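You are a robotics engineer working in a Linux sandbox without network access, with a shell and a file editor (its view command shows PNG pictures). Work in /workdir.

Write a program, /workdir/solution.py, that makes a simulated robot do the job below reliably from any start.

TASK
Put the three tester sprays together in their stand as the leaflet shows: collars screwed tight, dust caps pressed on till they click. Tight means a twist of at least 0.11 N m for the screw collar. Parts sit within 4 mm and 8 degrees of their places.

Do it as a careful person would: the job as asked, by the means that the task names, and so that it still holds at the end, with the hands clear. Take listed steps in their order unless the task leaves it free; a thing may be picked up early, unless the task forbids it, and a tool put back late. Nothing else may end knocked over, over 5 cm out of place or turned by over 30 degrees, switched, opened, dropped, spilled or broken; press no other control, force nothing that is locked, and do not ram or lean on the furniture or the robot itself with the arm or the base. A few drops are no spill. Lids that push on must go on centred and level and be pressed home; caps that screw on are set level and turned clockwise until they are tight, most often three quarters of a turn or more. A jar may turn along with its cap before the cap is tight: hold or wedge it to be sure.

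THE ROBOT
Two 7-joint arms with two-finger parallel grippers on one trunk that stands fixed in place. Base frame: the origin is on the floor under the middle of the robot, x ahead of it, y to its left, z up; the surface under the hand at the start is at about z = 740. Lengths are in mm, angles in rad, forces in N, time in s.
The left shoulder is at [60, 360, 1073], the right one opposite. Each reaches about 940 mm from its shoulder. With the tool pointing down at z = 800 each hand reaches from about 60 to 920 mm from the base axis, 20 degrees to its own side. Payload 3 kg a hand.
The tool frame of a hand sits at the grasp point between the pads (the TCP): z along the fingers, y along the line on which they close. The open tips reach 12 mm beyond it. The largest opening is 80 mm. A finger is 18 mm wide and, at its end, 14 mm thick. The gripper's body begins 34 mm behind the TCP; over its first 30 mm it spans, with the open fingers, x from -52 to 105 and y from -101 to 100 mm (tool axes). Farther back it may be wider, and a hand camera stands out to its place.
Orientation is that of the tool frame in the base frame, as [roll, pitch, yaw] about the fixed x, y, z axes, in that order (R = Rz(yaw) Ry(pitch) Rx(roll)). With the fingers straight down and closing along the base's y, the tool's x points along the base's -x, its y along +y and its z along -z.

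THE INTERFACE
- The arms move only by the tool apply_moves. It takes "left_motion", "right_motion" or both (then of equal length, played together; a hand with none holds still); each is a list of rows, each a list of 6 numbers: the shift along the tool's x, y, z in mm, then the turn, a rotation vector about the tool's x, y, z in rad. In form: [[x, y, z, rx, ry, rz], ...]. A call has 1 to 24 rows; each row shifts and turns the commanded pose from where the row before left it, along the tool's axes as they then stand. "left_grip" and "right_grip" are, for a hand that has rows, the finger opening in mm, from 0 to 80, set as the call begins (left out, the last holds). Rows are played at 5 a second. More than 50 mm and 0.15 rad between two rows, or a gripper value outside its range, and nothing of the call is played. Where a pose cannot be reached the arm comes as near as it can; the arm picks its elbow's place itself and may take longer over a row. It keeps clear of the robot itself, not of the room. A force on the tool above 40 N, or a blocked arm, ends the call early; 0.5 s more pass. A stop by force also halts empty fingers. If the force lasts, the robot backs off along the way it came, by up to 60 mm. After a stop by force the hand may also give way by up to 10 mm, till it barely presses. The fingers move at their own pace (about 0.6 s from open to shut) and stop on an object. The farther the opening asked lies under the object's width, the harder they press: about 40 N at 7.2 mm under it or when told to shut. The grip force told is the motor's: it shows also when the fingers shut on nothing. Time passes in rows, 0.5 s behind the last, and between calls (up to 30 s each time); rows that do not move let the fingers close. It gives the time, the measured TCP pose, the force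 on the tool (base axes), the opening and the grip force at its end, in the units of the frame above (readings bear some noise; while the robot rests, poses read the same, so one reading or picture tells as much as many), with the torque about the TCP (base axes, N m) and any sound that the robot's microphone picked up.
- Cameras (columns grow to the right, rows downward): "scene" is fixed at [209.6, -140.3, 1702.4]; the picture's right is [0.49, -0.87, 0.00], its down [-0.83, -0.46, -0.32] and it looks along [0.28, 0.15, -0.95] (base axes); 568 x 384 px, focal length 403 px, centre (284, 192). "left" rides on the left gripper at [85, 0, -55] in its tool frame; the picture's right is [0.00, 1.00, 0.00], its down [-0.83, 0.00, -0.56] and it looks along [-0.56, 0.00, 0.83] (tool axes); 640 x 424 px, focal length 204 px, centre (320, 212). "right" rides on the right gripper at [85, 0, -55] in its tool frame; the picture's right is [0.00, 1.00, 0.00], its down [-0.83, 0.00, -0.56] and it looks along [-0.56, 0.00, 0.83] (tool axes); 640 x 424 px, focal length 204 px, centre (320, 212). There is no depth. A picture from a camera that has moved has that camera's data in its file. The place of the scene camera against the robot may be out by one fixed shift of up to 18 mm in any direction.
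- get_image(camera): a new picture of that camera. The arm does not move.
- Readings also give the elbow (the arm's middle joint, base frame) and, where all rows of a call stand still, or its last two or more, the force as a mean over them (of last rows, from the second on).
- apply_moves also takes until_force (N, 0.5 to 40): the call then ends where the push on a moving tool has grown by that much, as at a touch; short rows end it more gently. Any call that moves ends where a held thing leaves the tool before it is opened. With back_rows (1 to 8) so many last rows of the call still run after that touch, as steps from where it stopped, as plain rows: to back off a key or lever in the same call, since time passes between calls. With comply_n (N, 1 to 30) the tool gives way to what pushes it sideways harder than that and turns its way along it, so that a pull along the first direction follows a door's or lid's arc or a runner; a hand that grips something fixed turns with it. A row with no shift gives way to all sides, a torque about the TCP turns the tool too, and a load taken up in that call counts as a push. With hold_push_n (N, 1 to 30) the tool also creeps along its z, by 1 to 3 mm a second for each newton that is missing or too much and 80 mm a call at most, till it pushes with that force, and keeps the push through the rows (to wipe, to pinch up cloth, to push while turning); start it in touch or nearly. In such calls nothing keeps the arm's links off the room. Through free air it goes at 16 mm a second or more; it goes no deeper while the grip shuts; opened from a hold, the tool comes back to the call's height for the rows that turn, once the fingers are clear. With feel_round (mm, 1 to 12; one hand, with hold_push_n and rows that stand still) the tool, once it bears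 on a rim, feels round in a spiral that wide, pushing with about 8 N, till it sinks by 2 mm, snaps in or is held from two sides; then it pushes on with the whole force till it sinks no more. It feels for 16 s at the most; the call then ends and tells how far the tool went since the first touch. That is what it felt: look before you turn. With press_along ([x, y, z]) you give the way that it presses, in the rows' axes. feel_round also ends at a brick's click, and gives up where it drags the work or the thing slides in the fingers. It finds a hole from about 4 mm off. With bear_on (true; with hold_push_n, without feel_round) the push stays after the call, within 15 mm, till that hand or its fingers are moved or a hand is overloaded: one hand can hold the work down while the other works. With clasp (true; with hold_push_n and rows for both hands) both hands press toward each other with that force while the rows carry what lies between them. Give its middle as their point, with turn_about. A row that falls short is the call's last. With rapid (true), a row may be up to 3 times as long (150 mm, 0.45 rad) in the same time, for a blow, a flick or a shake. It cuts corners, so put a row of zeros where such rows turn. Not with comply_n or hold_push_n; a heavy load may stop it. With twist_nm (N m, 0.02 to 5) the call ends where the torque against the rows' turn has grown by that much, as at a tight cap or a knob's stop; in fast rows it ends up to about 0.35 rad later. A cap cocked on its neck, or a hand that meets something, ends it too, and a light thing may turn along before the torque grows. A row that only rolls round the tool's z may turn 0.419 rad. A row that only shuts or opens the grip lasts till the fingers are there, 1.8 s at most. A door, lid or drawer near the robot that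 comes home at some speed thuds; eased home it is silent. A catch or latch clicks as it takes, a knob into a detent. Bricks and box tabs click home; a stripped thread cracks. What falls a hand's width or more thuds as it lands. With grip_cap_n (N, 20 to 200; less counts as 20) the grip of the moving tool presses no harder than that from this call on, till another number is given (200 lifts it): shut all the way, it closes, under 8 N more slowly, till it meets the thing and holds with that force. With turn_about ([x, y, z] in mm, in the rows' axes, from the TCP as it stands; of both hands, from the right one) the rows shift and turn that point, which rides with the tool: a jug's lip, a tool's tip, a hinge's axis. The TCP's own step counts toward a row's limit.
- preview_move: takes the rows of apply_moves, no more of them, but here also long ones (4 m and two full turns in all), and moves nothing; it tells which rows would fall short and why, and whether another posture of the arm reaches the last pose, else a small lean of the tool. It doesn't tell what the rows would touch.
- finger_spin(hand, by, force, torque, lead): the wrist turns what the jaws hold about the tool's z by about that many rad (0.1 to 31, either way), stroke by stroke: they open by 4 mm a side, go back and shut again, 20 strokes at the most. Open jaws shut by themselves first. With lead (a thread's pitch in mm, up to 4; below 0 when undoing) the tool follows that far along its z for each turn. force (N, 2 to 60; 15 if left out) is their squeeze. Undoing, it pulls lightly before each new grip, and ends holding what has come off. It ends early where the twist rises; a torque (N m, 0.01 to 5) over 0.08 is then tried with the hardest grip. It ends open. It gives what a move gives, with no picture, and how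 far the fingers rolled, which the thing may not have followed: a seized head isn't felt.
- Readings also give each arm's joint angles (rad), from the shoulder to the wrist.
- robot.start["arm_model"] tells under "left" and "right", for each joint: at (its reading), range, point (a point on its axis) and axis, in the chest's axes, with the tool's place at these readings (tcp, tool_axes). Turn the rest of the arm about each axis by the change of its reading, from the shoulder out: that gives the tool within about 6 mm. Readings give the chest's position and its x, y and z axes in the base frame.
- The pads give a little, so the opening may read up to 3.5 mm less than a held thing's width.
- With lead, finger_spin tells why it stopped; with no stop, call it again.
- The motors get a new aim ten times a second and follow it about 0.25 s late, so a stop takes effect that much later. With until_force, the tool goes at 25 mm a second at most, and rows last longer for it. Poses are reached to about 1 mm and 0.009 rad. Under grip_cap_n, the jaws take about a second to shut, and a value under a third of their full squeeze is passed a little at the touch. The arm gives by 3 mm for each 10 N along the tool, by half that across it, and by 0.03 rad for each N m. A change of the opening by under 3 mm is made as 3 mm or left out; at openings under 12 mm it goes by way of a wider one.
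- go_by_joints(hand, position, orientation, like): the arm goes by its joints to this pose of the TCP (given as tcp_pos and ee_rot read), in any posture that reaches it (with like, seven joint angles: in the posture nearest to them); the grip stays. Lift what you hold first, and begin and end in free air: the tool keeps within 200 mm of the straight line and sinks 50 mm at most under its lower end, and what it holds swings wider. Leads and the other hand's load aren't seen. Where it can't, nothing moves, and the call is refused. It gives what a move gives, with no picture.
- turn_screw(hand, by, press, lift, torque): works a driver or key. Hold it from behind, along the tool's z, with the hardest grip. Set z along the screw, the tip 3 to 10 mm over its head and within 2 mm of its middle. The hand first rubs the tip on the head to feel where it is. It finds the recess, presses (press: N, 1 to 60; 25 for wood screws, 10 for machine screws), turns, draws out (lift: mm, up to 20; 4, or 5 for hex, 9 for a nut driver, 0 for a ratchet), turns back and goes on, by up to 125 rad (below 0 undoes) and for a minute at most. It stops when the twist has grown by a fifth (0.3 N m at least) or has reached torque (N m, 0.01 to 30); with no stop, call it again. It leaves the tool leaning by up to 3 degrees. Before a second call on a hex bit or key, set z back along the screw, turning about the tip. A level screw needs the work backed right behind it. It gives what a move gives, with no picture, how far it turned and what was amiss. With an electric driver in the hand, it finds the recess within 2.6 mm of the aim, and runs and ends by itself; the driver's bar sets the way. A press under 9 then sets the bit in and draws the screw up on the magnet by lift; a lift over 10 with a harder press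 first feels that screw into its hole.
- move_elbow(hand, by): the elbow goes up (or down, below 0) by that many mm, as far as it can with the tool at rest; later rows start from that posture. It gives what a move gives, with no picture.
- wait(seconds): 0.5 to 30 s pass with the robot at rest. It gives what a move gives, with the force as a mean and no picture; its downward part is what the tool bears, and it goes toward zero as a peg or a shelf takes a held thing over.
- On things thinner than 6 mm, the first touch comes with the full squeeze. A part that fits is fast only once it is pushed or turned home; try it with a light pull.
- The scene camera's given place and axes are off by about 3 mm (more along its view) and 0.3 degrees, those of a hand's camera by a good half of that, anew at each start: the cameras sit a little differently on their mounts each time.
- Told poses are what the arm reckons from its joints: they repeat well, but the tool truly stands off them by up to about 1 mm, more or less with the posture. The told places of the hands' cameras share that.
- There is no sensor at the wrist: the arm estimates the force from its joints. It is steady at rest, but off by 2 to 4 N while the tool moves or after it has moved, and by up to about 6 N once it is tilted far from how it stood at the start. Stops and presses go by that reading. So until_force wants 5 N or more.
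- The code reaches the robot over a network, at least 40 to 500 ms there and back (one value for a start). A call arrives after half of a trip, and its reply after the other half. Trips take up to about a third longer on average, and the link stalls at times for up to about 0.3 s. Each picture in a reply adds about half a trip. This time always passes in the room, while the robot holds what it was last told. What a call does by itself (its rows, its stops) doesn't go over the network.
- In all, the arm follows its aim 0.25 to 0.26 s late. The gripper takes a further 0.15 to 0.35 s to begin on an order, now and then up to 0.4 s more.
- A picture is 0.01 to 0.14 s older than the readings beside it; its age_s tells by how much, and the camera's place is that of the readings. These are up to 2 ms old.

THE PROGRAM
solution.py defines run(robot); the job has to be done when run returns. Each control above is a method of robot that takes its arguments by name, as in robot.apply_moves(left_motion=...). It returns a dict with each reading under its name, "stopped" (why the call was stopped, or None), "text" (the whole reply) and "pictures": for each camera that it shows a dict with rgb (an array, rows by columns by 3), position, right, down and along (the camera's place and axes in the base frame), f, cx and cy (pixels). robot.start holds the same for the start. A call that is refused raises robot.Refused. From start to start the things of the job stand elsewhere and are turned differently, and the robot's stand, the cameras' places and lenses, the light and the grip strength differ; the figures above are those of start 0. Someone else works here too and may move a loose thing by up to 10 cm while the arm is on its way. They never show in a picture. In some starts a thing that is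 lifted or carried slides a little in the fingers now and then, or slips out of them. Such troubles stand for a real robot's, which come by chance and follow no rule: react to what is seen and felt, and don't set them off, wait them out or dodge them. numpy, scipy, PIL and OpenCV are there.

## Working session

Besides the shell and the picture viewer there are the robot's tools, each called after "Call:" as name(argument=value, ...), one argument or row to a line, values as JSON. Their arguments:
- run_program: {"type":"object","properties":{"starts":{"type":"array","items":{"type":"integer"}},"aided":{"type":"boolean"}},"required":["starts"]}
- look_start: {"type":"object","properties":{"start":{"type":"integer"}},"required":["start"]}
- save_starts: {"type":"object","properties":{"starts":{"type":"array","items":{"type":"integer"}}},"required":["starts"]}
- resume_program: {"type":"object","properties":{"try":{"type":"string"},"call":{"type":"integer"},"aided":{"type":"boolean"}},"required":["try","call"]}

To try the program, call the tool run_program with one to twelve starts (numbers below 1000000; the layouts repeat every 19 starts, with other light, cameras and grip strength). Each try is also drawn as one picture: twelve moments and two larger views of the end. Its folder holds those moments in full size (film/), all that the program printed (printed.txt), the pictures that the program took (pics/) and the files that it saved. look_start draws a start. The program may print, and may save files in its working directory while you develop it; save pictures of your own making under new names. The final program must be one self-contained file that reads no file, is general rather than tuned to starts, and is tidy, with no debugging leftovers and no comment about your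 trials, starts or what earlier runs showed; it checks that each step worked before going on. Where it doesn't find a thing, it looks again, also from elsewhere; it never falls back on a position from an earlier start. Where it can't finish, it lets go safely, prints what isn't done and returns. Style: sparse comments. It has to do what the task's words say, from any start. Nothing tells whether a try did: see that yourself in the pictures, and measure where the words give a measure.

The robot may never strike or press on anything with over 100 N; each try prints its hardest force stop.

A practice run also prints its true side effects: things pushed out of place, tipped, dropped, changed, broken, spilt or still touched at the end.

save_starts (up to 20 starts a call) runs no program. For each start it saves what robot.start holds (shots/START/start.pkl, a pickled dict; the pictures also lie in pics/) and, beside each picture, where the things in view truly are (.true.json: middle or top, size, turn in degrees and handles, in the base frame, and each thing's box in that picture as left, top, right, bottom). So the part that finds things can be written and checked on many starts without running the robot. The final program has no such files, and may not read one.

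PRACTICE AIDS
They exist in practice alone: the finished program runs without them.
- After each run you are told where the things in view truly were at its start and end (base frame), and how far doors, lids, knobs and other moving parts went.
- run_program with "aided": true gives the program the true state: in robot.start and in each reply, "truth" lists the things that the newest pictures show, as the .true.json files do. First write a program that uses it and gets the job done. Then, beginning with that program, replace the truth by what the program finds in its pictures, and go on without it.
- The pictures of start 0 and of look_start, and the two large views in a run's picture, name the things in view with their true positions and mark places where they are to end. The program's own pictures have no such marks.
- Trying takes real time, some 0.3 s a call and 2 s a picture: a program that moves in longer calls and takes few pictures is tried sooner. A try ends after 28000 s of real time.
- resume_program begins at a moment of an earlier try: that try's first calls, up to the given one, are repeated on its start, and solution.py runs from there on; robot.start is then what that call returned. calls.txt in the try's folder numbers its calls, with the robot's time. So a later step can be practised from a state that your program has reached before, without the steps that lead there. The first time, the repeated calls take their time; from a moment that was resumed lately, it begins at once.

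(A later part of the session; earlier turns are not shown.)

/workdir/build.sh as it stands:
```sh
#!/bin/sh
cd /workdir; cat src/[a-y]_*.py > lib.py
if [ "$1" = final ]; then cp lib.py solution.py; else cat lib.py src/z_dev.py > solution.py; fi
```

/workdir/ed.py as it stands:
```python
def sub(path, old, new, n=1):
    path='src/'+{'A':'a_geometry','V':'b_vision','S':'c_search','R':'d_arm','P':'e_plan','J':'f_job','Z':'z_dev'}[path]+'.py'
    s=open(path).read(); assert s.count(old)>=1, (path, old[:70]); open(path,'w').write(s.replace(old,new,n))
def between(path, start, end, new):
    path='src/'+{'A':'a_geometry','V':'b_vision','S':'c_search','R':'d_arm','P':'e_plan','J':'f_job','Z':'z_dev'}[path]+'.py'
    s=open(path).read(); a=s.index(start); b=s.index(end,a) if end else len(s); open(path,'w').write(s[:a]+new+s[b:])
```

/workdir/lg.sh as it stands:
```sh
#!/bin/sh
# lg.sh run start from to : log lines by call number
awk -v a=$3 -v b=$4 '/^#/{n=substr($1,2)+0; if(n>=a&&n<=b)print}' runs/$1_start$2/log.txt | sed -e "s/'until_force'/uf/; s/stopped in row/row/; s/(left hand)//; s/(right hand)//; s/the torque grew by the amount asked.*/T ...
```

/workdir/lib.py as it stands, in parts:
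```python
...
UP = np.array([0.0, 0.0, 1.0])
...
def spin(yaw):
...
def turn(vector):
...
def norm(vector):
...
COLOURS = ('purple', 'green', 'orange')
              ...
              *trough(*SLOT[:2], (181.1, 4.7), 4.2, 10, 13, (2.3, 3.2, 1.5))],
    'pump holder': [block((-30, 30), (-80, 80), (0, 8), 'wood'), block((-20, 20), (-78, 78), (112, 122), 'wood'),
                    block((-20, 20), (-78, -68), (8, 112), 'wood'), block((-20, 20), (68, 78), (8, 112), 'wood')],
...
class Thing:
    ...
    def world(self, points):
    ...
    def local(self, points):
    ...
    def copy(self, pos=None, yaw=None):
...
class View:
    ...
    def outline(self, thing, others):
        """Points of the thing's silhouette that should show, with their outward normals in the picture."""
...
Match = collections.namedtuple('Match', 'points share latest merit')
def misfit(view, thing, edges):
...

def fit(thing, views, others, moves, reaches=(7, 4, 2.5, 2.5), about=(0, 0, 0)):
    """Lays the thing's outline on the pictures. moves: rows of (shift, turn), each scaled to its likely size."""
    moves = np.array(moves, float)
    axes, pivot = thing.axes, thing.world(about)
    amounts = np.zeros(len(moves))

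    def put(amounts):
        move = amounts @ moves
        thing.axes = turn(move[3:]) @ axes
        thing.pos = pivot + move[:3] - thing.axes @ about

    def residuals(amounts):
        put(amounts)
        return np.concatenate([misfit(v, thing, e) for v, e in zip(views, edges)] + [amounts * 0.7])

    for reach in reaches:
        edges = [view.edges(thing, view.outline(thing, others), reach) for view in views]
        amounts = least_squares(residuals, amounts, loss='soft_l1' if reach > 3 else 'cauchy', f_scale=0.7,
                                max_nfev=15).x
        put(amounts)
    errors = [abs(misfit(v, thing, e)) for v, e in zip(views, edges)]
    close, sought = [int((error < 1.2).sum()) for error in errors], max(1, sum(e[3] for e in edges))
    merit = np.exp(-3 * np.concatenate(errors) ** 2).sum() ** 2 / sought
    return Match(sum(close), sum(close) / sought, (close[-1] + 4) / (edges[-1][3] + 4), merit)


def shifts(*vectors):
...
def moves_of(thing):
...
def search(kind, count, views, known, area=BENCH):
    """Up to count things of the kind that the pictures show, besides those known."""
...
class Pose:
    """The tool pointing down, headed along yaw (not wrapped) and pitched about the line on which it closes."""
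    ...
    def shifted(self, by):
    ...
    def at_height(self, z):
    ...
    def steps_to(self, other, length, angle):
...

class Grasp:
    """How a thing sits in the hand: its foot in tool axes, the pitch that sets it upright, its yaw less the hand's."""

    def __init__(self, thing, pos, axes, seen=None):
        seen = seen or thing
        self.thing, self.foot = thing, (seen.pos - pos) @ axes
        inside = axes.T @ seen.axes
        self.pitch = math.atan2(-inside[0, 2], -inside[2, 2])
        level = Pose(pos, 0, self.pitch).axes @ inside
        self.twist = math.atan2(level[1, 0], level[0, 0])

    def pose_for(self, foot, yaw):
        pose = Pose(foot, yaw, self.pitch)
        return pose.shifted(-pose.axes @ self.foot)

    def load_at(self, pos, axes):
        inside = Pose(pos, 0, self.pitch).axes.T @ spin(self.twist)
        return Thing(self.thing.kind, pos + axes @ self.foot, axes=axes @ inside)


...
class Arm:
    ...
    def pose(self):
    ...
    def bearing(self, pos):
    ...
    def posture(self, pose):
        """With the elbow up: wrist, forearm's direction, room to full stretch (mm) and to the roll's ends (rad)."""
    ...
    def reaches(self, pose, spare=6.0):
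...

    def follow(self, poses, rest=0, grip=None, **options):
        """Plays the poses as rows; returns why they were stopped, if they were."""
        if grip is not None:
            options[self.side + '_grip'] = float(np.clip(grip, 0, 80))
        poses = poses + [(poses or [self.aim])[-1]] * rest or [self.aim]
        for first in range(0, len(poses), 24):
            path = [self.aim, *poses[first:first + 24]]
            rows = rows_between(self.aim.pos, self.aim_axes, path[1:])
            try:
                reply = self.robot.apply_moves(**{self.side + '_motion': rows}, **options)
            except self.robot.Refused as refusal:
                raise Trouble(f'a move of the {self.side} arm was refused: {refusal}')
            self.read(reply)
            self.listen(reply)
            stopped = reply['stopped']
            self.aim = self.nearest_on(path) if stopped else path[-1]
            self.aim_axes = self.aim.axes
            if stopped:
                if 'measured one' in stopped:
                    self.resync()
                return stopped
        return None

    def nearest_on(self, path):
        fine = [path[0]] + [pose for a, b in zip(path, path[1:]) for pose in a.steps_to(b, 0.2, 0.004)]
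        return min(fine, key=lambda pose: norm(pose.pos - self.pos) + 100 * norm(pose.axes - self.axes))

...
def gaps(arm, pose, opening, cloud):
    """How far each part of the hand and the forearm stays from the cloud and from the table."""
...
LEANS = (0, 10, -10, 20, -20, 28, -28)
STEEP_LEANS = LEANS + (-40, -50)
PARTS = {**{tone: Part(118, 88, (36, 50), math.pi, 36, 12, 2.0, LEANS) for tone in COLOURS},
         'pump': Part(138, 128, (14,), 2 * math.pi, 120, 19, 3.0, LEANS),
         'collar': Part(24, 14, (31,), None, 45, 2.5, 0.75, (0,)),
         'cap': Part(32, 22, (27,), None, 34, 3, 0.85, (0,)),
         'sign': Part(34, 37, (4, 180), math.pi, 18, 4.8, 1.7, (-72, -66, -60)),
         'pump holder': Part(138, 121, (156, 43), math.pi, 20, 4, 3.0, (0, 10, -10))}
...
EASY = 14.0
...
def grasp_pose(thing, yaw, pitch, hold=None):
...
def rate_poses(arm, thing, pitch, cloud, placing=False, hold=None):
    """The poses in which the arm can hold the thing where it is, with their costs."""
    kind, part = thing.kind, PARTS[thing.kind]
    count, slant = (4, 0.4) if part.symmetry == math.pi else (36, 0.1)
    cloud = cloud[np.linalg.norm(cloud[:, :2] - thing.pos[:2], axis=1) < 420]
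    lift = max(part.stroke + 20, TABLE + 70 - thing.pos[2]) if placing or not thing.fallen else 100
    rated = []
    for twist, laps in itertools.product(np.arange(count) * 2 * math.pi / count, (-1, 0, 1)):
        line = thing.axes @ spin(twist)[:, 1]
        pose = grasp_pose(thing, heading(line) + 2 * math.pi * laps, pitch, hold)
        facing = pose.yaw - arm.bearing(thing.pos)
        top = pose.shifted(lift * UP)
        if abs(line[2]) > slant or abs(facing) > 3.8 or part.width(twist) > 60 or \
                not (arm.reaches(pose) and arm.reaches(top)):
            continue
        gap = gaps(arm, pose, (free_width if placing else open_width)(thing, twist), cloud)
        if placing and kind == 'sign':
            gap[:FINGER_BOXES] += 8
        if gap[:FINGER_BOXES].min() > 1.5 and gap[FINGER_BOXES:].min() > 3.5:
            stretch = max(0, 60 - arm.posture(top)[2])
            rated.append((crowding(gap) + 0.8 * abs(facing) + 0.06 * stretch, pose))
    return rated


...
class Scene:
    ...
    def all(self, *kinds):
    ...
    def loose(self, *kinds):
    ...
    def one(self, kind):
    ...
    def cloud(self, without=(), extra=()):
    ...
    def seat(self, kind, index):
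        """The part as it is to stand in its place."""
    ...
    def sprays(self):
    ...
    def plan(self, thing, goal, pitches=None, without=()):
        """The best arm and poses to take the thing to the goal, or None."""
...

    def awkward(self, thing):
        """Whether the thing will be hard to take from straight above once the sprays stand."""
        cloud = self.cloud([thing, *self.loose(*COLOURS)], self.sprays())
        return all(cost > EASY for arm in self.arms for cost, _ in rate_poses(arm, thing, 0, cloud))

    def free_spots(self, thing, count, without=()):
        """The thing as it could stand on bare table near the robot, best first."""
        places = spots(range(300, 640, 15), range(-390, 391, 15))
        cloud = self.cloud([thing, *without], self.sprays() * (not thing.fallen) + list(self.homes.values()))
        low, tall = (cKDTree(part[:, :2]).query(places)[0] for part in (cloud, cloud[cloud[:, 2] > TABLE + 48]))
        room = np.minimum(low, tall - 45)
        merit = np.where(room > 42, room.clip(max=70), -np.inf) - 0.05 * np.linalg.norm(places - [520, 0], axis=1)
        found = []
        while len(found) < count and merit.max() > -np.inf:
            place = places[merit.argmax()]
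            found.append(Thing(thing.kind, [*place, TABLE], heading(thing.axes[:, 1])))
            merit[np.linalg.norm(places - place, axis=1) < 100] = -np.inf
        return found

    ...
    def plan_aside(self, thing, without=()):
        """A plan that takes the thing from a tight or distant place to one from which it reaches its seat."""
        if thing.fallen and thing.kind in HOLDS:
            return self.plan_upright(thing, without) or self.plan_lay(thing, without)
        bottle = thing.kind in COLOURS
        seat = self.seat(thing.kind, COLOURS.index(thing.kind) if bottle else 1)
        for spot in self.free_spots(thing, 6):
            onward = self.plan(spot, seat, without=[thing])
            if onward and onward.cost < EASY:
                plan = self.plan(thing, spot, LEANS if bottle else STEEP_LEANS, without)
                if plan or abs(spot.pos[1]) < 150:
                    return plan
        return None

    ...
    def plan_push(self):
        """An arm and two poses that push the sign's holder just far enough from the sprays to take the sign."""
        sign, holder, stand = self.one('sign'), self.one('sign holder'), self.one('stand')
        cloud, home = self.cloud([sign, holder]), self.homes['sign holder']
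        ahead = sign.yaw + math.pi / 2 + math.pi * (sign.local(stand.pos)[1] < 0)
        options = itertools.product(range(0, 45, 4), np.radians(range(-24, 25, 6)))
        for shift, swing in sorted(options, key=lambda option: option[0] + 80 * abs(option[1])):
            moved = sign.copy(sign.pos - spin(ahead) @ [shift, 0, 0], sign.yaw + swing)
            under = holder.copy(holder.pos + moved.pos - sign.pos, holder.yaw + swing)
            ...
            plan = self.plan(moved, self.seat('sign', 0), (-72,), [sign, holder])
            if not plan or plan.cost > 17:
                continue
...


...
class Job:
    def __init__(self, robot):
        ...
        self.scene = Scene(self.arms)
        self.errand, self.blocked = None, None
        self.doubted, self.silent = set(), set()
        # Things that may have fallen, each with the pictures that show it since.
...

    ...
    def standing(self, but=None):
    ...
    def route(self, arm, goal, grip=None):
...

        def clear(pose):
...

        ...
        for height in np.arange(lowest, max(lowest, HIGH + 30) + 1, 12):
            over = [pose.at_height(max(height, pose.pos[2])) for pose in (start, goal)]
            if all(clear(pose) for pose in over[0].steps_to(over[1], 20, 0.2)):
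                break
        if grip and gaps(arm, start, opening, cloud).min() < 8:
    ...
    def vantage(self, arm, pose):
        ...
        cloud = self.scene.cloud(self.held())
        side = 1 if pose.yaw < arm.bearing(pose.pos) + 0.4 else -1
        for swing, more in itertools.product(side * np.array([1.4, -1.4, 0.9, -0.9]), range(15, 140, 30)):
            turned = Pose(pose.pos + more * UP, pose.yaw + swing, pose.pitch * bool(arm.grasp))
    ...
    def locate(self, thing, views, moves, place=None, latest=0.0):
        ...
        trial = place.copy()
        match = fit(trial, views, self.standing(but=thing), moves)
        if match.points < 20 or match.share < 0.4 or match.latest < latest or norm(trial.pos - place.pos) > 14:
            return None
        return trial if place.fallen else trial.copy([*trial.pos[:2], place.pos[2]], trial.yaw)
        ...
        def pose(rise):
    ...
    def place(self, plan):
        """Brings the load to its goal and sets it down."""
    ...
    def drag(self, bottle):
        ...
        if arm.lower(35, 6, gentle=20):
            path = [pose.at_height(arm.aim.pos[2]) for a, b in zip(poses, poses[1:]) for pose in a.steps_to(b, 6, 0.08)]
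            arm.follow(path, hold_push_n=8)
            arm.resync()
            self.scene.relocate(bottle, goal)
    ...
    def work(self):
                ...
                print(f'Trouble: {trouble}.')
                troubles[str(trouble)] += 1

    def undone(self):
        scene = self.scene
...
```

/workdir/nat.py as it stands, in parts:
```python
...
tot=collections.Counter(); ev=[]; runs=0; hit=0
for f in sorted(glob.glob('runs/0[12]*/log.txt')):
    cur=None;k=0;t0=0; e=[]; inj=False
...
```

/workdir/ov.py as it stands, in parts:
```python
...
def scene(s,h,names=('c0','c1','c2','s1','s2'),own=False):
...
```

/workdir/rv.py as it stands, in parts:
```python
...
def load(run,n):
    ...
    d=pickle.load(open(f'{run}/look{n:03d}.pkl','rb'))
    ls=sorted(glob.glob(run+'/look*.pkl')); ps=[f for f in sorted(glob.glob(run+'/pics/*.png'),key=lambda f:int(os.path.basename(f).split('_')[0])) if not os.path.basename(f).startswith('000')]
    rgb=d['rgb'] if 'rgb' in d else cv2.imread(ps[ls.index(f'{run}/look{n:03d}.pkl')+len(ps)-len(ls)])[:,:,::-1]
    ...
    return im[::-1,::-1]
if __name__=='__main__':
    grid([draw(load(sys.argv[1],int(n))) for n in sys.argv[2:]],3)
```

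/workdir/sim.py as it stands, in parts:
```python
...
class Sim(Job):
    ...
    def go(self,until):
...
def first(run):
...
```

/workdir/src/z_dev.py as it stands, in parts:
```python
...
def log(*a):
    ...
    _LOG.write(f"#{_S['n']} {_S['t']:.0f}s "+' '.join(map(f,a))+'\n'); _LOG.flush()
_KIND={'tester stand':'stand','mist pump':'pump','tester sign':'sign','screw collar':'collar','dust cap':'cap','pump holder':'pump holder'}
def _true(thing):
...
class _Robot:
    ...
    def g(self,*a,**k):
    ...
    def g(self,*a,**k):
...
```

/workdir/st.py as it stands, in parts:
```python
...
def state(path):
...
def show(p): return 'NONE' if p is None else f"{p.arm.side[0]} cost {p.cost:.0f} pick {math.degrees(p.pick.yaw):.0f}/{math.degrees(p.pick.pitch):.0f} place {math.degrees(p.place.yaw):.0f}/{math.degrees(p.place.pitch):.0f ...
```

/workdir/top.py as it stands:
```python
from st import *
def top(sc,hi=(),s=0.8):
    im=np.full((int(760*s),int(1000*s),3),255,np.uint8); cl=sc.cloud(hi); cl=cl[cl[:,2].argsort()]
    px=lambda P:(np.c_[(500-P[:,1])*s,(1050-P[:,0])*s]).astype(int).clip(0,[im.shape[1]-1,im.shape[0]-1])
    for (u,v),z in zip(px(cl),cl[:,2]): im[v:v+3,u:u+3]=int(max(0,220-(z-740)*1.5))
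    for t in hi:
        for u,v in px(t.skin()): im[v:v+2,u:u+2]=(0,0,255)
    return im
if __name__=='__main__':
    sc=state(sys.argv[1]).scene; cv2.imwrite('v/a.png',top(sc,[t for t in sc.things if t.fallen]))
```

```bash
cd /workdir && export OMP_NUM_THREADS=1; cat > sim2.py <<'EOF'
from sim import *
from top import top
n,C=pickle.load(open('cases.pkl','rb')); ims=[]
for i in map(int,sys.argv[1:]):
    run,k,ix,_=C[i]; sc=k.scene; t=sc.things[ix]; cloud=sc.cloud([t]); ims.append(top(sc,[t],0.45)[20:290,50:400])
    for op,hold in ((53,None),(41,PARTS[t.kind].height-3),(0,PARTS[t.kind].height+12)):
        R=[]
        for arm in sc.arms:
          for pitch in range(-50,45,5):
            for yaw in np.arange(-4,4,0.1):
                p=grasp_pose(t,yaw,math.radians(pitch),hold)
                if arm.reaches(p): g=gaps(arm,p,op,cloud); R.append((round(g.min()),arm.side[0],pitch,float(round(yaw,1)),int(g.argmin())))
        print(i,op,sorted(R)[-3:])
cv2.imwrite('v/a.png',np.hstack(ims))
EOF
python3 sim2.py 15 18 48 147
```

```text
15 53 [(-3, 'r', -20, -0.7, 7), (-3, 'r', -15, -0.7, 6), (-2, 'r', 15, 2.9, 10)]
15 41 [(-3, 'r', -15, -0.7, 6), (-2, 'r', 15, 2.9, 9), (-1, 'r', -20, -0.7, 6)]
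15 0 [(1, 'r', -5, 2.8, 9), (2, 'r', -5, 3.4, 13), (4, 'r', -20, -0.6, 9)]
18 53 [(-1, 'l', 0, 0.0, 9), (-1, 'l', 0, 0.2, 7), (6, 'l', 0, 0.1, 7)]
18 41 [(-1, 'l', 0, 0.0, 9), (-1, 'l', 0, 0.2, 7), (6, 'l', 0, 0.1, 7)]
18 0 [(-1, 'l', 0, 0.0, 9), (-1, 'l', 0, 0.2, 7), (6, 'l', 0, 0.1, 7)]
48 53 [(1, 'r', 5, 0.3, 7), (1, 'r', 10, 0.1, 12), (8, 'r', 5, 0.2, 7)]
48 41 [(4, 'r', 10, 0.1, 11), (6, 'r', 5, 0.1, 9), (9, 'r', 5, 0.2, 7)]
48 0 [(7, 'r', -5, 3.4, 7), (7, 'r', 10, 0.1, 7), (10, 'r', 5, 0.2, 7)]
147 53 [(0, 'l', 30, -1.0, 11), (2, 'l', 25, -1.1, 6), (3, 'l', 30, -1.1, 11)]
147 41 [(-1, 'l', 30, -1.0, 6), (0, 'l', 30, -1.1, 11), (1, 'l', 25, -1.1, 6)]
147 0 [(2, 'l', 30, -1.0, 11), (3, 'l', 25, -1.1, 8), (4, 'l', 25, -1.2, 8)]
```

View /workdir/v/a.png

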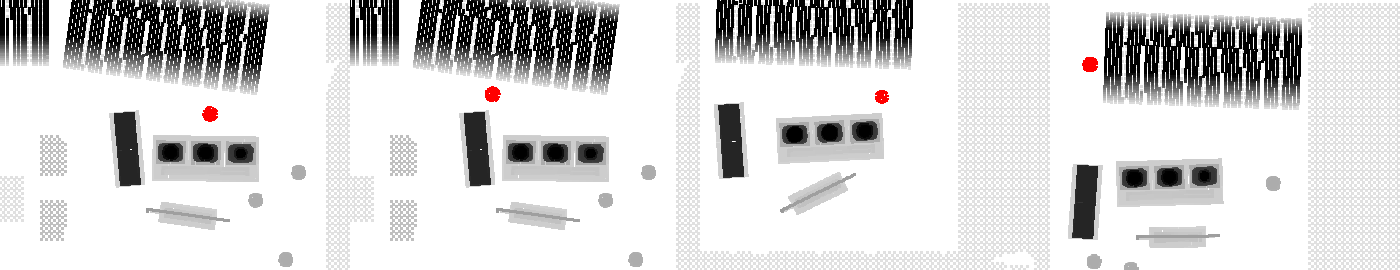

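```bash
cd /workdir && export OMP_NUM_THREADS=1; cat > /tmp/e.py <<'EOF'
from ed import *
sub('P','''STEEP_LEANS = LEANS + (-40, -50)
''','''STEEP_LEANS = LEANS + (-40, -50)
FINE_LEANS = STEEP_LEANS + (5, -5, 15, -15, 24, -24, 32, -32, -36)
''')
sub('P','''    count, slant = (4, 0.4) if part.symmetry == math.pi else (36, 0.1)
''','''    count, slant = (4, 0.4) if part.symmetry == math.pi else (36 if part.symmetry or placing else 72, 0.1)
''')
sub('P','''LEANS if bottle else STEEP_LEANS, without)''','''LEANS if bottle else FINE_LEANS, without)''')
sub('P','''        """Whether the thing will be hard to take from straight above once the sprays stand."""
''','''        """Whether the thing lies behind the stand, or will be hard to take from above once the sprays stand."""
        ahead, aside, _ = thing.pos - self.one('stand').pos
        if ahead > 30 and abs(aside) < 190:
            return True
''')
EOF
PYTHONPATH=. python3 /tmp/e.py; ./build.sh; cat > pl11.py <<'EOF'
from st import *
for f in sys.argv[1:]:
    sc=state(f).scene; t=max(sc.loose('collar'),key=lambda t:t.pos[0]); t0=time.time(); print(f[-9:],show(sc.plan_aside(t)),round(time.time()-t0))
EOF
python3 pl11.py runs/034_start47/state{065,101,11?,134,298}s.json; time python3 sim.py bad
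```

```text
065s.json NONE 2
101s.json l cost 28 pick -175/-32 place -160/-32 to [510. -15. 740.] 2
118s.json l cost 28 pick -175/-32 place -160/-32 to [510. -15. 740.] 2
134s.json NONE 2
298s.json NONE 3
1710 cases 220 hard 19 failed Counter({('bottle', False): 10, ('collar', True): 9}) max t 56
15:33col[753,-77] 16:33col[782,-70] 17:33col[733,-46] 19:33col[739,-42] 21:33col[748,-61] 22:33col[734,-61] 23:33col[738,54] 24:33col[784,-39] 108:41ora[864,2] 147:44col[863,301] 165:45gre[926,-109] 166:45gre[926,-147] 167:45gre[897,-71] 168:45gre[915,-117] 200:49gre[929,-182] 201:49gre[937,-163] 202:49gre[922,-124] 204:49gre[907,-187] 205:49gre[919,-120]
real	2m59.059s
user	4m40.775s
sys	0m50.065s
```

```bash
cd /workdir && export OMP_NUM_THREADS=1; cat > /tmp/e.py <<'EOF'
from ed import *
sub('P','''        ahead, aside, _ = thing.pos - self.one('stand').pos
        if ahead > 30 and abs(aside) < 190:
            return True
        cloud = self.cloud([thing, *self.loose(*COLOURS)], self.sprays())
        return all(cost > EASY for arm in self.arms for cost, _ in rate_poses(arm, thing, 0, cloud))
''','''        cloud = self.cloud([thing, *self.loose(*COLOURS)], self.sprays())
        return self.behind(thing.pos) or \\
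            all(cost > EASY for arm in self.arms for cost, _ in rate_poses(arm, thing, 0, cloud))
''')
sub('P','''    def awkward(self, thing):''','''    def behind(self, places):
        way = places[..., :2] - self.one('stand').pos[:2]
        return (way[..., 0] > 30) & (abs(way[..., 1]) < 190)

    def awkward(self, thing):''')
sub('P','''        room = np.minimum(low, tall - 45)
''','''        room = np.minimum(low, tall - 45) * ~self.behind(places)
''')
EOF
PYTHONPATH=. python3 /tmp/e.py; ./build.sh; cat > ev1.py <<'EOF'
from rv import *
import lib,re,multiprocessing as mp,collections
KIND={'tester stand':'stand','mist pump':'pump','tester sign':'sign','screw collar':'collar','dust cap':'cap','pump holder':'pump holder'}
def fit2(thing, views, others, moves, reaches=(7, 4, 2.5, 2.5), about=(0, 0, 0),w=0.7):
    moves = np.array(moves, float); axes, pivot = thing.axes, thing.world(about); amounts = np.zeros(len(moves))
    def put(amounts):
        move = amounts @ moves; thing.axes = turn(move[3:]) @ axes; thing.pos = pivot + move[:3] - thing.axes @ about
    def residuals(amounts):
        put(amounts); return np.concatenate([misfit(v, thing, e) for v, e in zip(views, edges)] + [amounts * w/10]*100)
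    for reach in reaches:
        edges = [view.edges(thing, view.outline(thing, others), reach) for view in views]
        amounts = least_squares(residuals, amounts, loss='soft_l1' if reach > 3 else 'cauchy', f_scale=0.7,max_nfev=15).x; put(amounts)
    errors = [abs(misfit(v, thing, e)) for v, e in zip(views, edges)]
    close, sought = [int((error < 1.2).sum()) for error in errors], max(1, sum(e[3] for e in edges))
    return Match(sum(close), sum(close) / sought, (close[-1] + 4) / (edges[-1][3] + 4), 0)
def one(run):
    out=[]; looks=[int(f[-7:-4]) for f in sorted(glob.glob(run+'/look*.pkl'))]; cache={}
    get=lambda n: cache.get(n) or cache.setdefault(n,load(run,n))
    for l in open(run+'/log.txt'):
        m=re.match(r'#(\d+) \d+s +locate ([a-z ]+) ([12]) \w+ n .* at \[(\S+) (\S+) (\S+)\]',l)
        if not m or int(m[1]) not in looks: continue
        i=looks.index(int(m[1])); views=[get(n) for n in looks[i+1-int(m[3]):i+1]]; v=views[-1]; at=np.array([float(x) for x in m.groups()[3:]])
        t=min([t for t in v.things if t.kind==m[2]],key=lambda t:norm(t.pos-at))
        if t.fallen or t.kind in('sign',) or v.hand.axes[2,2]>-.5: continue
        O=[o for o in v.things if o is not t and not(v.load and o.kind==v.load.kind and o.pos[2]<760 and 0)]
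        tr=[np.array(x['centre']) for x in v.truth or [] if (KIND.get(x['name']) or x['name'].split()[0])==t.kind]
        if not tr: continue
        tr=min(tr,key=lambda c:norm((c-t.pos)[:2]))
        if norm((tr-t.pos)[:2])>8: continue
        across=abs(views[0].hand.axes[:,1]@v.hand.axes[:,1])<.7; R=[]
        for f,z in ((fit,2 if across else .3),(fit2,2 if across else .3),(fit2,1 if across else 1)):
            c=t.copy(); mt=f(c,views,O,moves_of(t)+shifts(z*UP)); R.append([*(c.pos-tr)[:2],c.pos[2]-t.pos[2],mt.share])
        out.append((run[-2:],int(m[1]),'bottle' if t.kind in COLOURS else t.kind,len(views),t.pos[2]>745 and t.kind!='pump',np.array(R)))
    return out
if __name__=='__main__':
    R=sum(mp.Pool(2).map(one,sorted(glob.glob('runs/034_*')),1),[]); pickle.dump(R,open('ev1.pkl','wb')); G=collections.defaultdict(list)
    for r in R: G[r[2:5]].append(r[5])
    for k in sorted(G):
        A=np.array(G[k]); e=np.linalg.norm(A[:,:,:2],axis=2)
        print(k,len(A),'rms',np.sqrt((e**2).mean(0)).round(2),'max',e.max(0).round(1),'|z|max',abs(A[:,:,2]).max(0).round(1),'minshare',A[:,:,3].min(0).round(2))
EOF
time python3 ev1.py
```

```text
('bottle', 1, np.False_) 34 rms [1.27 1.26 1.27] max [2.8 2.8 2.8] |z|max [2.8 1.4 2.6] minshare [0.79 0.79 0.79]
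('bottle', 1, True) 30 rms [1.29 1.13 1.27] max [2.7 1.9 2.3] |z|max [3.4 1.1 2.9] minshare [0.64 0.64 0.64]
('bottle', 2, np.False_) 33 rms [1.1 1.1 1.1] max [2.2 2.2 2.2] |z|max [1.6 1.6 1.6] minshare [0.74 0.74 0.74]
('bottle', 2, True) 57 rms [0.99 0.99 1.  ] max [2.1 2.1 2.1] |z|max [3.7 3.5 3.1] minshare [0.38 0.38 0.38]
('cap', 1, np.False_) 28 rms [1.15 1.15 1.18] max [2.3 2.3 2.4] |z|max [1.  0.5 1. ] minshare [0.86 0.86 0.83]
('cap', 1, True) 43 rms [1.95 1.86 2.  ] max [3.6 4.1 3.8] |z|max [3.3 1.3 3. ] minshare [0.91 0.84 0.87]
('cap', 2, np.False_) 26 rms [0.91 0.91 0.91] max [1.7 1.7 1.7] |z|max [1.5 1.5 1.5] minshare [0.85 0.85 0.84]
('collar', 1, np.False_) 38 rms [1.98 1.1  1.38] max [5.2 2.5 4.2] |z|max [14.7  0.9  3.7] minshare [0.62 0.51 0.59]
('collar', 2, np.False_) 30 rms [0.86 0.86 0.85] max [1.9 1.9 1.8] |z|max [2.  1.9 1.7] minshare [0.61 0.61 0.56]
('collar', 2, True) 24 rms [0.88 0.88 0.88] max [1.9 1.9 1.9] |z|max [1.9 1.9 1.8] minshare [0.69 0.69 0.69]
('pump', 1, False) 60 rms [1.37 1.28 1.2 ] max [3.6 2.4 2.7] |z|max [4.7 0.6 2.5] minshare [0.53 0.52 0.52]
('pump', 2, False) 57 rms [1.03 1.03 1.03] max [2. 2. 2.] |z|max [2. 2. 2.] minshare [0.62 0.62 0.61]
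('pump holder', 1, np.False_) 4 rms [0.85 1.57 0.84] max [1.  2.4 1. ] |z|max [8.6 0.5 7.6] minshare [0.62 0.48 0.6 ]
('pump holder', 2, np.False_) 2 rms [0.76 0.75 0.72] max [1.  1.  0.9] |z|max [7.  6.8 6.6] minshare [0.59 0.59 0.63]
('stand', 1, np.False_) 111 rms [1.21 1.2  1.2 ] max [2.7 2.7 2.7] |z|max [2.7 1.  2.3] minshare [0.48 0.47 0.47]
('stand', 2, np.False_) 111 rms [1.06 1.06 1.06] max [2.5 2.5 2.5] |z|max [3.5 3.4 3.2] minshare [0.49 0.49 0.49]
real	3m47.252s
user	6m35.918s
sys	0m3.389s
```

```bash
cd /workdir && export OMP_NUM_THREADS=1; ./lg.sh 034 49 456 462 200; sed -n 457,461p runs/034_start49/calls.txt | cut -c1-200; cat > pl12.py <<'EOF'
from st import *
import glob
for run in sys.argv[1:]:
  for f in sorted(glob.glob(run+'/state*s.json')):
    sc=state(f).scene
    if sc.loose('cap') or not sc.loose('sign'): continue
    sign,holder,stand=sc.one('sign'),sc.one('sign holder'),sc.one('stand'); ahead = sign.yaw + math.pi / 2 + math.pi * (sign.local(stand.pos)[1] < 0); R=[]
    for shift in (0,8,16,28,40):
        r=[]
        for swing in (-.2,-.1,0,.1,.2):
            p=sc.plan(sign.copy(sign.pos - spin(ahead) @ [shift, 0, 0], sign.yaw + swing), sc.seat('sign', 0), (-72,), [sign, holder]); r.append('-' if not p else '%.1f'%p.cost)
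        R.append(','.join(r))
    print(f[5:16],show(sc.plan(sign,sc.seat('sign',0)))[:32],' | '.join(R)); break
EOF
python3 pl12.py runs/034_start4[1345689] runs/034_start50 runs/023_start3[1-689] runs/023_start40 runs/024_start37
```

```text
#457 1031s   locate sign 1 True n 115 sh 0.97 0.98 d [-2.7 0.4] -0.5 at [814.7 67.6 750.0] TRUE[1.3 -0.6 0.0] dyaw -0.3
#459 1036s     r 19 {'grip': 80.0} [780.5 0.9 945.9] yaw 1.932 F [0.7 1.1 2.2] Mz -0.14 op 80.10 
#459 1036s WITHDRAW  real 2106
#461 1037s     r 1 {'grip': 80.0} [780.5 0.9 945.9] yaw 1.932 F [0.5 1.2 2.2] Mz -0.12 op 80.10 
#462 1040s WITHDRAW  real 2111
#462 1040s SURVEY  real 2111
457 1030.8 s get_image
458 1033.0 s apply_moves
459 1035.6 s apply_moves
460 1036.5 s apply_moves
461 1037.3 s apply_moves
034_start41 r cost 14 pick -112/-72 place -9 14.3,14.2,14.1,14.0,13.9 | 14.3,14.2,14.1,14.0,13.9 | 14.3,14.2,14.1,14.0,13.9 | 14.3,14.2,14.1,14.0,13.9 | 14.4,14.2,14.1,14.0,13.9
034_start43 r cost 26 pick 102/-60 place -84 15.4,-,-,-,- | 14.3,20.3,-,-,- | 14.3,14.8,-,-,- | 14.3,14.2,16.1,-,- | 14.3,14.2,14.1,20.3,14.3
034_start44 l cost 14 pick -89/-72 place -88 13.7,13.6,13.5,13.8,16.6 | 13.7,13.6,13.5,13.6,15.1 | 13.7,13.6,13.5,13.4,14.3 | 13.7,13.6,13.5,13.4,13.8 | 13.7,13.6,13.5,13.4,13.4
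034_start45 r cost 15 pick -96/-72 place -88 14.9,14.8,14.7,14.6,16.3 | 14.9,14.8,14.7,14.6,15.0 | 14.9,14.8,14.7,14.6,14.6 | 15.0,14.8,14.7,14.6,14.6 | 15.0,14.9,14.7,14.6,14.6
034_start46 r cost 12 pick -114/-72 place -9 12.6,12.5,12.4,12.3,12.2 | 12.6,12.5,12.4,12.3,12.2 | 12.7,12.5,12.4,12.3,12.2 | 12.7,12.6,12.4,12.3,12.2 | 12.7,12.6,12.5,12.4,12.2
034_start48 NONE 13.4,-,-,-,- | 13.3,14.2,-,-,- | 13.3,13.2,17.0,-,- | 13.3,13.2,13.2,21.4,- | 13.4,13.3,13.1,13.2,-
034_start49 NONE 17.2,19.2,-,-,- | 17.2,18.8,-,-,- | 17.2,18.4,-,-,- | 17.2,17.6,-,-,- | 17.2,17.2,22.4,-,-
034_start50 r cost 14 pick -98/-72 place -98 13.9,13.8,13.7,19.7,- | 13.9,13.8,13.7,14.1,- | 13.9,13.8,13.7,13.6,- | 13.9,13.8,13.7,13.7,13.7 | 13.9,13.8,13.7,13.7,13.6
023_start31 r cost 14 pick -98/-72 place -98 13.8,13.7,13.6,19.1,- | 13.8,13.7,13.6,13.9,- | 13.8,13.7,13.6,13.6,20.6 | 13.8,13.7,13.6,13.6,13.6 | 13.9,13.8,13.6,13.6,13.5
023_start32 r cost 17 pick -93/-72 place -96 13.8,13.7,16.5,-,- | 13.8,13.7,15.2,-,- | 13.8,13.7,13.9,-,- | 13.8,13.7,13.6,16.1,- | 13.8,13.7,13.6,13.8,17.2
023_start33 r cost 14 pick -98/-72 place -91 13.9,13.8,13.7,13.6,16.4 | 13.9,13.8,13.7,13.6,13.7 | 13.9,13.8,13.7,13.6,13.5 | 13.9,13.8,13.7,13.6,13.5 | 13.9,13.8,13.7,13.6,13.6
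023_start34 NONE -,-,-,-,- | 16.6,-,-,-,- | 14.3,-,-,-,20.2 | 14.0,14.5,-,-,14.0 | 14.0,13.9,14.6,14.6,13.9
023_start35 NONE -,-,-,-,- | -,-,-,-,- | -,-,-,-,- | 13.3,-,-,-,- | 12.5,15.4,-,-,-
023_start36 r cost 14 pick -100/-72 place -8 13.9,13.8,13.7,13.6,13.5 | 13.9,13.8,13.7,13.6,13.5 | 14.0,13.8,13.7,13.6,13.5 | 14.0,13.9,13.7,13.6,13.5 | 14.0,13.9,13.8,13.6,13.5
023_start38 r cost 15 pick -96/-72 place -93 15.7,15.6,15.5,15.4,15.4 | 15.7,15.6,15.5,15.4,15.4 | 15.7,15.6,15.5,15.4,15.4 | 15.8,15.6,15.5,15.5,15.4 | 15.8,15.7,15.5,15.5,15.4
023_start39 r cost 13 pick -100/-72 place -9 13.4,13.3,13.2,13.1,15.2 | 13.5,13.3,13.2,13.1,14.0 | 13.5,13.4,13.2,13.1,13.2 | 13.5,13.4,13.3,13.1,13.1 | 13.5,13.4,13.3,13.2,13.1
023_start40 r cost 12 pick -92/-72 place -92 12.1,12.0,11.9,12.3,- | 12.1,12.0,11.9,11.8,17.2 | 12.1,12.0,11.9,11.8,12.1 | 12.1,12.0,11.9,11.8,11.8 | 12.1,12.0,11.9,11.8,11.8
024_start37 NONE 14.5,15.1,-,-,- | 14.5,14.4,16.9,-,- | 14.5,14.4,14.6,-,- | 14.5,14.4,14.3,14.9,- | 14.5,14.4,14.3,14.3,17.1
```

```bash
cd /workdir && export OMP_NUM_THREADS=1; ls runs/034_start49/state4[45]*; python3 - <<'EOF'
from st import *
import glob
j=state(sorted(glob.glob('runs/034_start49/state45*s.json'))[0]); arm=j.arms[0]; a=arm.aim; print(a.pos,a.yaw,a.pitch,arm.roll_range)
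front=j.scene.one('stand').pos+[-70,0,230]; g=Pose(front,arm.bearing(front)/2)
for p in [a]+a.steps_to(a.at_height(970),45,.14)+a.at_height(970).steps_to(g,45,.14):
    w,f,s,r=arm.posture(p); print(p.pos.round(),round(p.yaw,2),round(p.pitch,2),'slack',round(s),'roll',round(r,2),'wrist angle',round(math.degrees(math.acos(f@p.axes[:,2]))))
EOF
python3 - <<'EOF'
import pickle
s=pickle.load(open('/workdir/shots/0/start.pkl','rb')); print(s['arm_model']['right']['range'])
EOF
```

```text
runs/034_start49/state440s.json
runs/034_start49/state457s.json
runs/034_start49/state459w.json
[801.89171848 -20.21452617 817.83715843] -1.7261438499167512 -1.2560108685788502 [-2.07694, 3.64774]
[802. -20. 818.] -1.73 -1.26 slack 37 roll 1.17 wrist angle 60
[802. -20. 856.] -1.73 -1.26 slack 45 roll 1.14 wrist angle 60
[802. -20. 894.] -1.73 -1.26 slack 51 roll 1.11 wrist angle 60
[802. -20. 932.] -1.73 -1.26 slack 56 roll 1.06 wrist angle 60
[802. -20. 970.] -1.73 -1.26 slack 59 roll 1.02 wrist angle 61
[797. -15. 970.] -1.61 -1.18 slack 47 roll 0.94 wrist angle 65
[792.  -9. 970.] -1.49 -1.11 slack 33 roll 0.87 wrist angle 70
[787.  -4. 970.] -1.37 -1.03 slack 18 roll 0.81 wrist angle 76
[782.   1. 970.] -1.25 -0.96 slack 3 roll 0.75 wrist angle 84
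[778.   7. 970.] -1.13 -0.89 slack -11 roll 0.73 wrist angle 92
[773.  12. 970.] -1.01 -0.81 slack -26 roll 0.79 wrist angle 95
[768.  18. 970.] -0.9 -0.74 slack -38 roll 0.85 wrist angle 98
[763.  23. 970.] -0.78 -0.66 slack -47 roll 0.93 wrist angle 101
[758.  29. 970.] -0.66 -0.59 slack -53 roll 1.01 wrist angle 102
[753.  34. 970.] -0.54 -0.52 slack -55 roll 1.1 wrist angle 103
[748.  39. 970.] -0.42 -0.44 slack -55 roll 1.2 wrist angle 102
[743.  45. 970.] -0.3 -0.37 slack -50 roll 1.29 wrist angle 101
[739.  50. 970.] -0.18 -0.3 slack -43 roll 1.39 wrist angle 100
[734.  56. 970.] -0.07 -0.22 slack -32 roll 1.49 wrist angle 97
[729.  61. 970.] 0.05 -0.15 slack -19 roll 1.59 wrist angle 94
[724.  67. 970.] 0.17 -0.07 slack -4 roll 1.69 wrist angle 90
[719.  72. 970.] 0.29 0.0 slack 12 roll 1.79 wrist angle 77
[[-2.86234, 2.86234], [-1.72788, 1.72788], [-2.86234, 2.86234], [0.10472, 3.03687], [-2.86234, 2.86234], [-0.57596, 3.12414], [-3.64774, 2.07694]]
```

```bash
cd /workdir && export OMP_NUM_THREADS=1; grep -l "fell short" runs/0[23]*/printed.txt | tr '\n' ' '; cat > /tmp/e.py <<'EOF'
from ed import *
sub('R','''class Grasp:''','''def trace(corners, length, angle):
    return [pose for a, b in zip(corners, corners[1:]) for pose in a.steps_to(b, length, angle)]


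class Grasp:''')
sub('R','''        fine = [path[0]] + [pose for a, b in zip(path, path[1:]) for pose in a.steps_to(b, 0.2, 0.004)]
''','''        fine = [path[0], *trace(path, 0.2, 0.004)]
''')
sub('R','''    def follow(self, poses,''','''    def crossing(self, start, end):
        """The corners of a way between two poses, bent toward the shoulder if the straight one is out of reach."""
        middle = Pose((start.pos + end.pos) / 2, (start.yaw + end.yaw) / 2, (start.pitch + end.pitch) / 2)
        inward = -spin(self.bearing(middle.pos))[:, 0]
        ways = [[start, end]] + [[start, middle.shifted(by * inward), end] for by in (40, 80, 120)]
        return next((way for way in ways if all(self.posture(pose)[2] > 0 for pose in trace(way, 40, 0.2))), ways[0])

    def follow(self, poses,''')
sub('J','''            over = [pose.at_height(max(height, pose.pos[2])) for pose in (start, goal)]
            if all(clear(pose) for pose in over[0].steps_to(over[1], 20, 0.2)):
''','''            over = arm.crossing(*(pose.at_height(max(height, pose.pos[2])) for pose in (start, goal)))
            if all(clear(pose) for pose in trace(over, 20, 0.2)):
''')
sub('J','''            path = [pose.at_height(arm.aim.pos[2]) for a, b in zip(poses, poses[1:]) for pose in a.steps_to(b, 6, 0.08)]
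            arm.follow(path, hold_push_n=8)
''','''            arm.follow([pose.at_height(arm.aim.pos[2]) for pose in trace(poses, 6, 0.08)], hold_push_n=8)
''')
sub('P','''        for shift, swing in sorted(options, key=lambda option: option[0] + 80 * abs(option[1])):
''','''        options = sorted(options, key=lambda option: option[0] + 80 * abs(option[1]))
        for limit, (shift, swing) in itertools.product((EASY + 3, 1.5 * EASY), options):
''')
sub('P','plan.cost > 17:','plan.cost > limit:')
sub('V','''def fit(thing, views, others, moves, reaches=(7, 4, 2.5, 2.5), about=(0, 0, 0)):
    """Lays the thing's outline on the pictures. moves: rows of (shift, turn), each scaled to its likely size."""
''','''def fit(thing, views, others, moves, reaches=(7, 4, 2.5, 2.5), about=(0, 0, 0), limit=np.inf):
    """Lays the thing's outline on the pictures.

    moves: rows of (shift, turn), each scaled to its likely size; limit: how many times that it may come to."""
''')
sub('V','''                                max_nfev=15).x''','''                                bounds=(-limit, limit), max_nfev=15).x''')
sub('J','''self.standing(but=thing), moves)
''','''self.standing(but=thing), moves, limit=4)
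''')
sub('J','''        self.errand, self.blocked = None, None
''','''        self.errand, self.blocked, self.retries = None, None, 0
''')
sub('J','''        side = 1 if pose.yaw < arm.bearing(pose.pos) + 0.4 else -1
''','''        side = (1 if pose.yaw < arm.bearing(pose.pos) + 0.4 else -1) * (-1) ** self.retries
''')
sub('J','''range(15, 140, 30)):''','''range(15 + 10 * self.retries, 140, 30)):''')
sub('J','''                        break
                return
''','''                        break
                    self.retries = 0
                return
''')
sub('J','''                troubles[str(trouble)] += 1
''','''                troubles[str(trouble)] += 1
                self.retries += 1
''')
EOF
PYTHONPATH=. python3 /tmp/e.py; ./build.sh; awk 'length>120{print FILENAME": "FNR}' src/[a-y]_*.py; sed -i 's/for f,z in ((fit,2 if across else .3),(fit2,2 if across else .3),(fit2,1 if across else 1)):/for f,z in ((lambda *a:fit(*a,limit=4),2 if across else .3),):/' ev1.py; time python3 ev1.py
```

```text
runs/020_start5/printed.txt runs/022_start30/printed.txt runs/023_start36/printed.txt runs/034_start49/printed.txt src/f_job.py: 81
('bottle', 1, np.False_) 34 rms [1.29] max [2.8] |z|max [1.2] minshare [0.79]
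('bottle', 1, True) 30 rms [1.2] max [2.1] |z|max [1.2] minshare [0.64]
('bottle', 2, np.False_) 33 rms [1.1] max [2.2] |z|max [1.6] minshare [0.74]
('bottle', 2, True) 57 rms [0.99] max [2.1] |z|max [3.7] minshare [0.38]
('cap', 1, np.False_) 28 rms [1.15] max [2.3] |z|max [1.] minshare [0.86]
('cap', 1, True) 43 rms [1.93] max [3.6] |z|max [1.2] minshare [0.84]
('cap', 2, np.False_) 26 rms [0.91] max [1.7] |z|max [1.5] minshare [0.85]
('collar', 1, np.False_) 38 rms [1.2] max [3.] |z|max [1.2] minshare [0.48]
('collar', 2, np.False_) 30 rms [0.86] max [1.9] |z|max [2.] minshare [0.61]
('collar', 2, True) 24 rms [0.88] max [1.9] |z|max [1.9] minshare [0.69]
('pump', 1, False) 60 rms [1.16] max [2.4] |z|max [1.2] minshare [0.52]
('pump', 2, False) 57 rms [1.03] max [2.] |z|max [2.] minshare [0.62]
('pump holder', 1, np.False_) 4 rms [1.58] max [2.3] |z|max [0.7] minshare [0.48]
('pump holder', 2, np.False_) 2 rms [0.76] max [1.] |z|max [7.] minshare [0.59]
('stand', 1, np.False_) 111 rms [1.2] max [2.7] |z|max [1.2] minshare [0.48]
('stand', 2, np.False_) 111 rms [1.06] max [2.5] |z|max [3.5] minshare [0.49]
real	1m21.565s
user	2m25.320s
sys	0m3.609s
```

```bash
cd /workdir && sed -n 81p src/f_job.py; python3 - <<'EOF'
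import glob,re,collections,numpy as np
F=collections.defaultdict(list); T=collections.defaultdict(list)
for f in glob.glob('runs/02[3-9]*/log.txt')+glob.glob('runs/03*/log.txt'):
    for l in open(f):
        m=re.search(r'locate ([a-z ]+) (\d+) (\w+) n (\d+) sh (\S+) (\S+)',l)
        if m:
            k='bottle' if m[1] in('purple','green','orange') else m[1]
            (T if m[3]=='True' else F)[k,min(int(m[2]),3)].append((float(m[5]),int(m[4])))
for k in sorted(T): print(k,len(T[k]),'true lowest',sorted(T[k])[:3],'| false',len(F[k]),sorted(x for x in F[k] if x[1]>=20)[-4:])
EOF
```

```text
        for swing, more in itertools.product(side * np.array([1.4, -1.4, 0.9, -0.9]), range(15 + 10 * self.retries, 140, 30)):
('bottle', 1) 309 true lowest [(0.55, 92), (0.64, 107), (0.64, 109)] | false 0 []
('bottle', 2) 367 true lowest [(0.5, 79), (0.52, 83), (0.53, 82)] | false 0 []
('bottle', 3) 51 true lowest [(0.54, 218), (0.59, 857), (0.6, 397)] | false 24 [(0.07, 34), (0.07, 37), (0.07, 60), (0.08, 50)]
('cap', 1) 222 true lowest [(0.64, 69), (0.69, 77), (0.7, 81)] | false 3 []
('cap', 2) 89 true lowest [(0.8, 188), (0.82, 173), (0.83, 194)] | false 0 []
('cap', 3) 236 true lowest [(0.68, 123), (0.68, 147), (0.68, 149)] | false 23 []
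('collar', 1) 128 true lowest [(0.62, 65), (0.63, 66), (0.68, 49)] | false 5 [(0.68, 50), (0.69, 50), (0.69, 50), (0.73, 47)]
('collar', 2) 183 true lowest [(0.55, 56), (0.61, 69), (0.63, 66)] | false 2 [(0.36, 73), (0.37, 73)]
('collar', 3) 192 true lowest [(0.67, 169), (0.68, 82), (0.7, 131)] | false 18 [(0.08, 26), (0.11, 26)]
('pump', 1) 236 true lowest [(0.49, 39), (0.51, 61), (0.52, 47)] | false 1 []
('pump', 2) 208 true lowest [(0.56, 123), (0.62, 135), (0.62, 143)] | false 0 []
('pump', 3) 11 true lowest [(0.59, 257), (0.68, 214), (0.69, 220)] | false 31 [(0.07, 23), (0.08, 22), (0.11, 38), (0.26, 84)]
('pump holder', 1) 20 true lowest [(0.62, 80), (0.62, 104), (0.63, 108)] | false 0 []
('pump holder', 2) 10 true lowest [(0.55, 166), (0.56, 169), (0.58, 177)] | false 0 []
('pump holder', 3) 90 true lowest [(0.46, 532), (0.48, 561), (0.49, 502)] | false 1 [(0.11, 121)]
('sign', 1) 75 true lowest [(0.64, 55), (0.74, 64), (0.74, 89)] | false 0 []
('sign', 2) 22 true lowest [(0.71, 147), (0.86, 177), (0.87, 179)] | false 0 []
('sign', 3) 85 true lowest [(0.43, 295), (0.5, 359), (0.5, 561)] | false 9 [(0.36, 259), (0.37, 254), (0.37, 257), (0.38, 266)]
('stand', 1) 425 true lowest [(0.44, 340), (0.48, 320), (0.48, 338)] | false 4 [(0.08, 111), (0.11, 83), (0.11, 88), (0.14, 110)]
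('stand', 2) 424 true lowest [(0.47, 562), (0.48, 823), (0.49, 1360)] | false 0 []
('stand', 3) 84 true lowest [(0.49, 1778), (0.61, 2859), (0.63, 3034)] | false 7 [(0.07, 306), (0.11, 521), (0.13, 531), (0.14, 443)]
```

```bash
cd /workdir && grep -E "locate (sign|collar) [2-9][0-9]* False n [0-9]+ sh 0.[23]" runs/02[3-9]*/log.txt runs/03*/log.txt | cut -c6-170; grep -E "locate (sign|stand|pump holder) [0-9]+ True n [0-9]+ sh 0.4[0-6]" runs/02[3-9]*/log.txt runs/03*/log.txt | cut -c6-170
```

```text
023_start36/log.txt:#151 298s   locate sign 6 False n 254 sh 0.37 0.37 d [0.0 0.0] 0.0 at [611.5 -4.6 750.0] 
023_start36/log.txt:#151 298s   locate sign 6 False n 251 sh 0.36 0.28 d [0.0 0.0] 0.0 at [611.5 -4.6 750.0] 
023_start36/log.txt:#180 396s   locate sign 6 False n 257 sh 0.37 0.36 d [0.0 0.0] 0.0 at [611.5 -4.6 750.0] 
023_start36/log.txt:#180 396s   locate sign 6 False n 266 sh 0.38 0.31 d [0.0 0.0] 0.0 at [611.5 -4.6 750.0] 
023_start40/log.txt:#620 1185s   locate sign 6 False n 259 sh 0.36 0.32 d [0.0 0.0] 0.0 at [522.5 -15.6 750.0] 
034_start45/log.txt:#18 50s   locate collar 2 False n 73 sh 0.36 0.03 d [0.0 0.0] 0.0 at [786.6 153.6 740.0] TRUE[-6.6 51.4 0.0] dyaw -1.0 tilt 0
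034_start47/log.txt:#49 116s   locate collar 2 False n 73 sh 0.37 0.03 d [0.0 0.0] 0.0 at [807.8 99.8 740.0] TRUE[46.2 -55.8 0.0] dyaw -58.0 tilt 0
023_start36/log.txt:#209 494s   locate sign 6 True n 295 sh 0.43 0.37 d [-7.5 0.2] -1.2 at [604.0 -4.4 750.0] 
025_start4/log.txt:#81 158s   locate pump holder 6 True n 532 sh 0.46 0.45 d [0.1 0.1] 0.2 at [677.1 186.6 740.0] TRUE[-0.1 0.4 0.0] dyaw -0.3 tilt 0
034_start44/log.txt:#322 678s   locate stand 1 True n 340 sh 0.44 0.45 d [0.1 0.0] -0.1 at [602.2 125.2 740.0] TRUE[-0.2 -0.2 0.0] dyaw 0.3 tilt 0
```

```bash
cd /workdir && export OMP_NUM_THREADS=1; cat > /tmp/e.py <<'EOF'
from ed import *
sub('J','''        for swing, more in itertools.product(side * np.array([1.4, -1.4, 0.9, -0.9]), range(15 + 10 * self.retries, 140, 30)):
''','''        swings = side * np.array([1.4, -1.4, 0.9, -0.9])
        for swing, more in itertools.product(swings, range(15 + 10 * self.retries, 140, 30)):
''')
sub('J','''        if match.points < 20 or match.share < 0.4 or match.latest < latest or norm(trial.pos - place.pos) > 14:
''','''        least = 0.28 if thing.kind == 'stand' else 0.4
        if match.points < 20 or match.share < least or match.latest < latest or norm(trial.pos - place.pos) > 14:
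''')
EOF
PYTHONPATH=. python3 /tmp/e.py; ./build.sh; awk 'length>120{print FILENAME": "FNR}' src/[a-y]_*.py; cat > sim3.py <<'EOF'
from sim import *
def nominal(run):
    j=first(run); j.snaps=None; j.retries=0; t0=time.time(); ok=j.go(lambda:not j.scene.loose('cap'))
    return run[-2:],ok,round(time.time()-t0),' '.join(x for x in j.trace if 'spot' in x or float(x.split(':')[-1])>14)
if __name__=='__main__':
    for r in mp.Pool(2).map(nominal,sorted(glob.glob('runs/023_start*'))[1:]+sorted(glob.glob('runs/034_start*')),1): print(*r)
EOF
python3 sim3.py
```

```text
32 True 18 
33 True 42 collar>spot:4 collar>spot:19
34 True 13 
35 True 21 collar>spot:2 collar>spot:15
36 True 27 pump holder>spot:0 cap>spot:6 pump holder>spot:0 collar>spot:15 purple>spot:1
37 True 16 
38 True 23 
39 True 15 purple>spot:9 purple>seat:15
40 True 22 cap>spot:2 collar>spot:10
41 True 13 
42 True 15 
43 True 29 cap>spot:8 cap>spot:2
44 True 17 cap>spot:0 collar>spot:4
45 True 26 collar>spot:1 collar>spot:15
46 True 21 cap>spot:13
47 True 36 collar>spot:22 collar>spot:9
48 True 15 cap>spot:6
49 True 14 green>seat:15 pump>seat:15
50 True 15 green>spot:5
```

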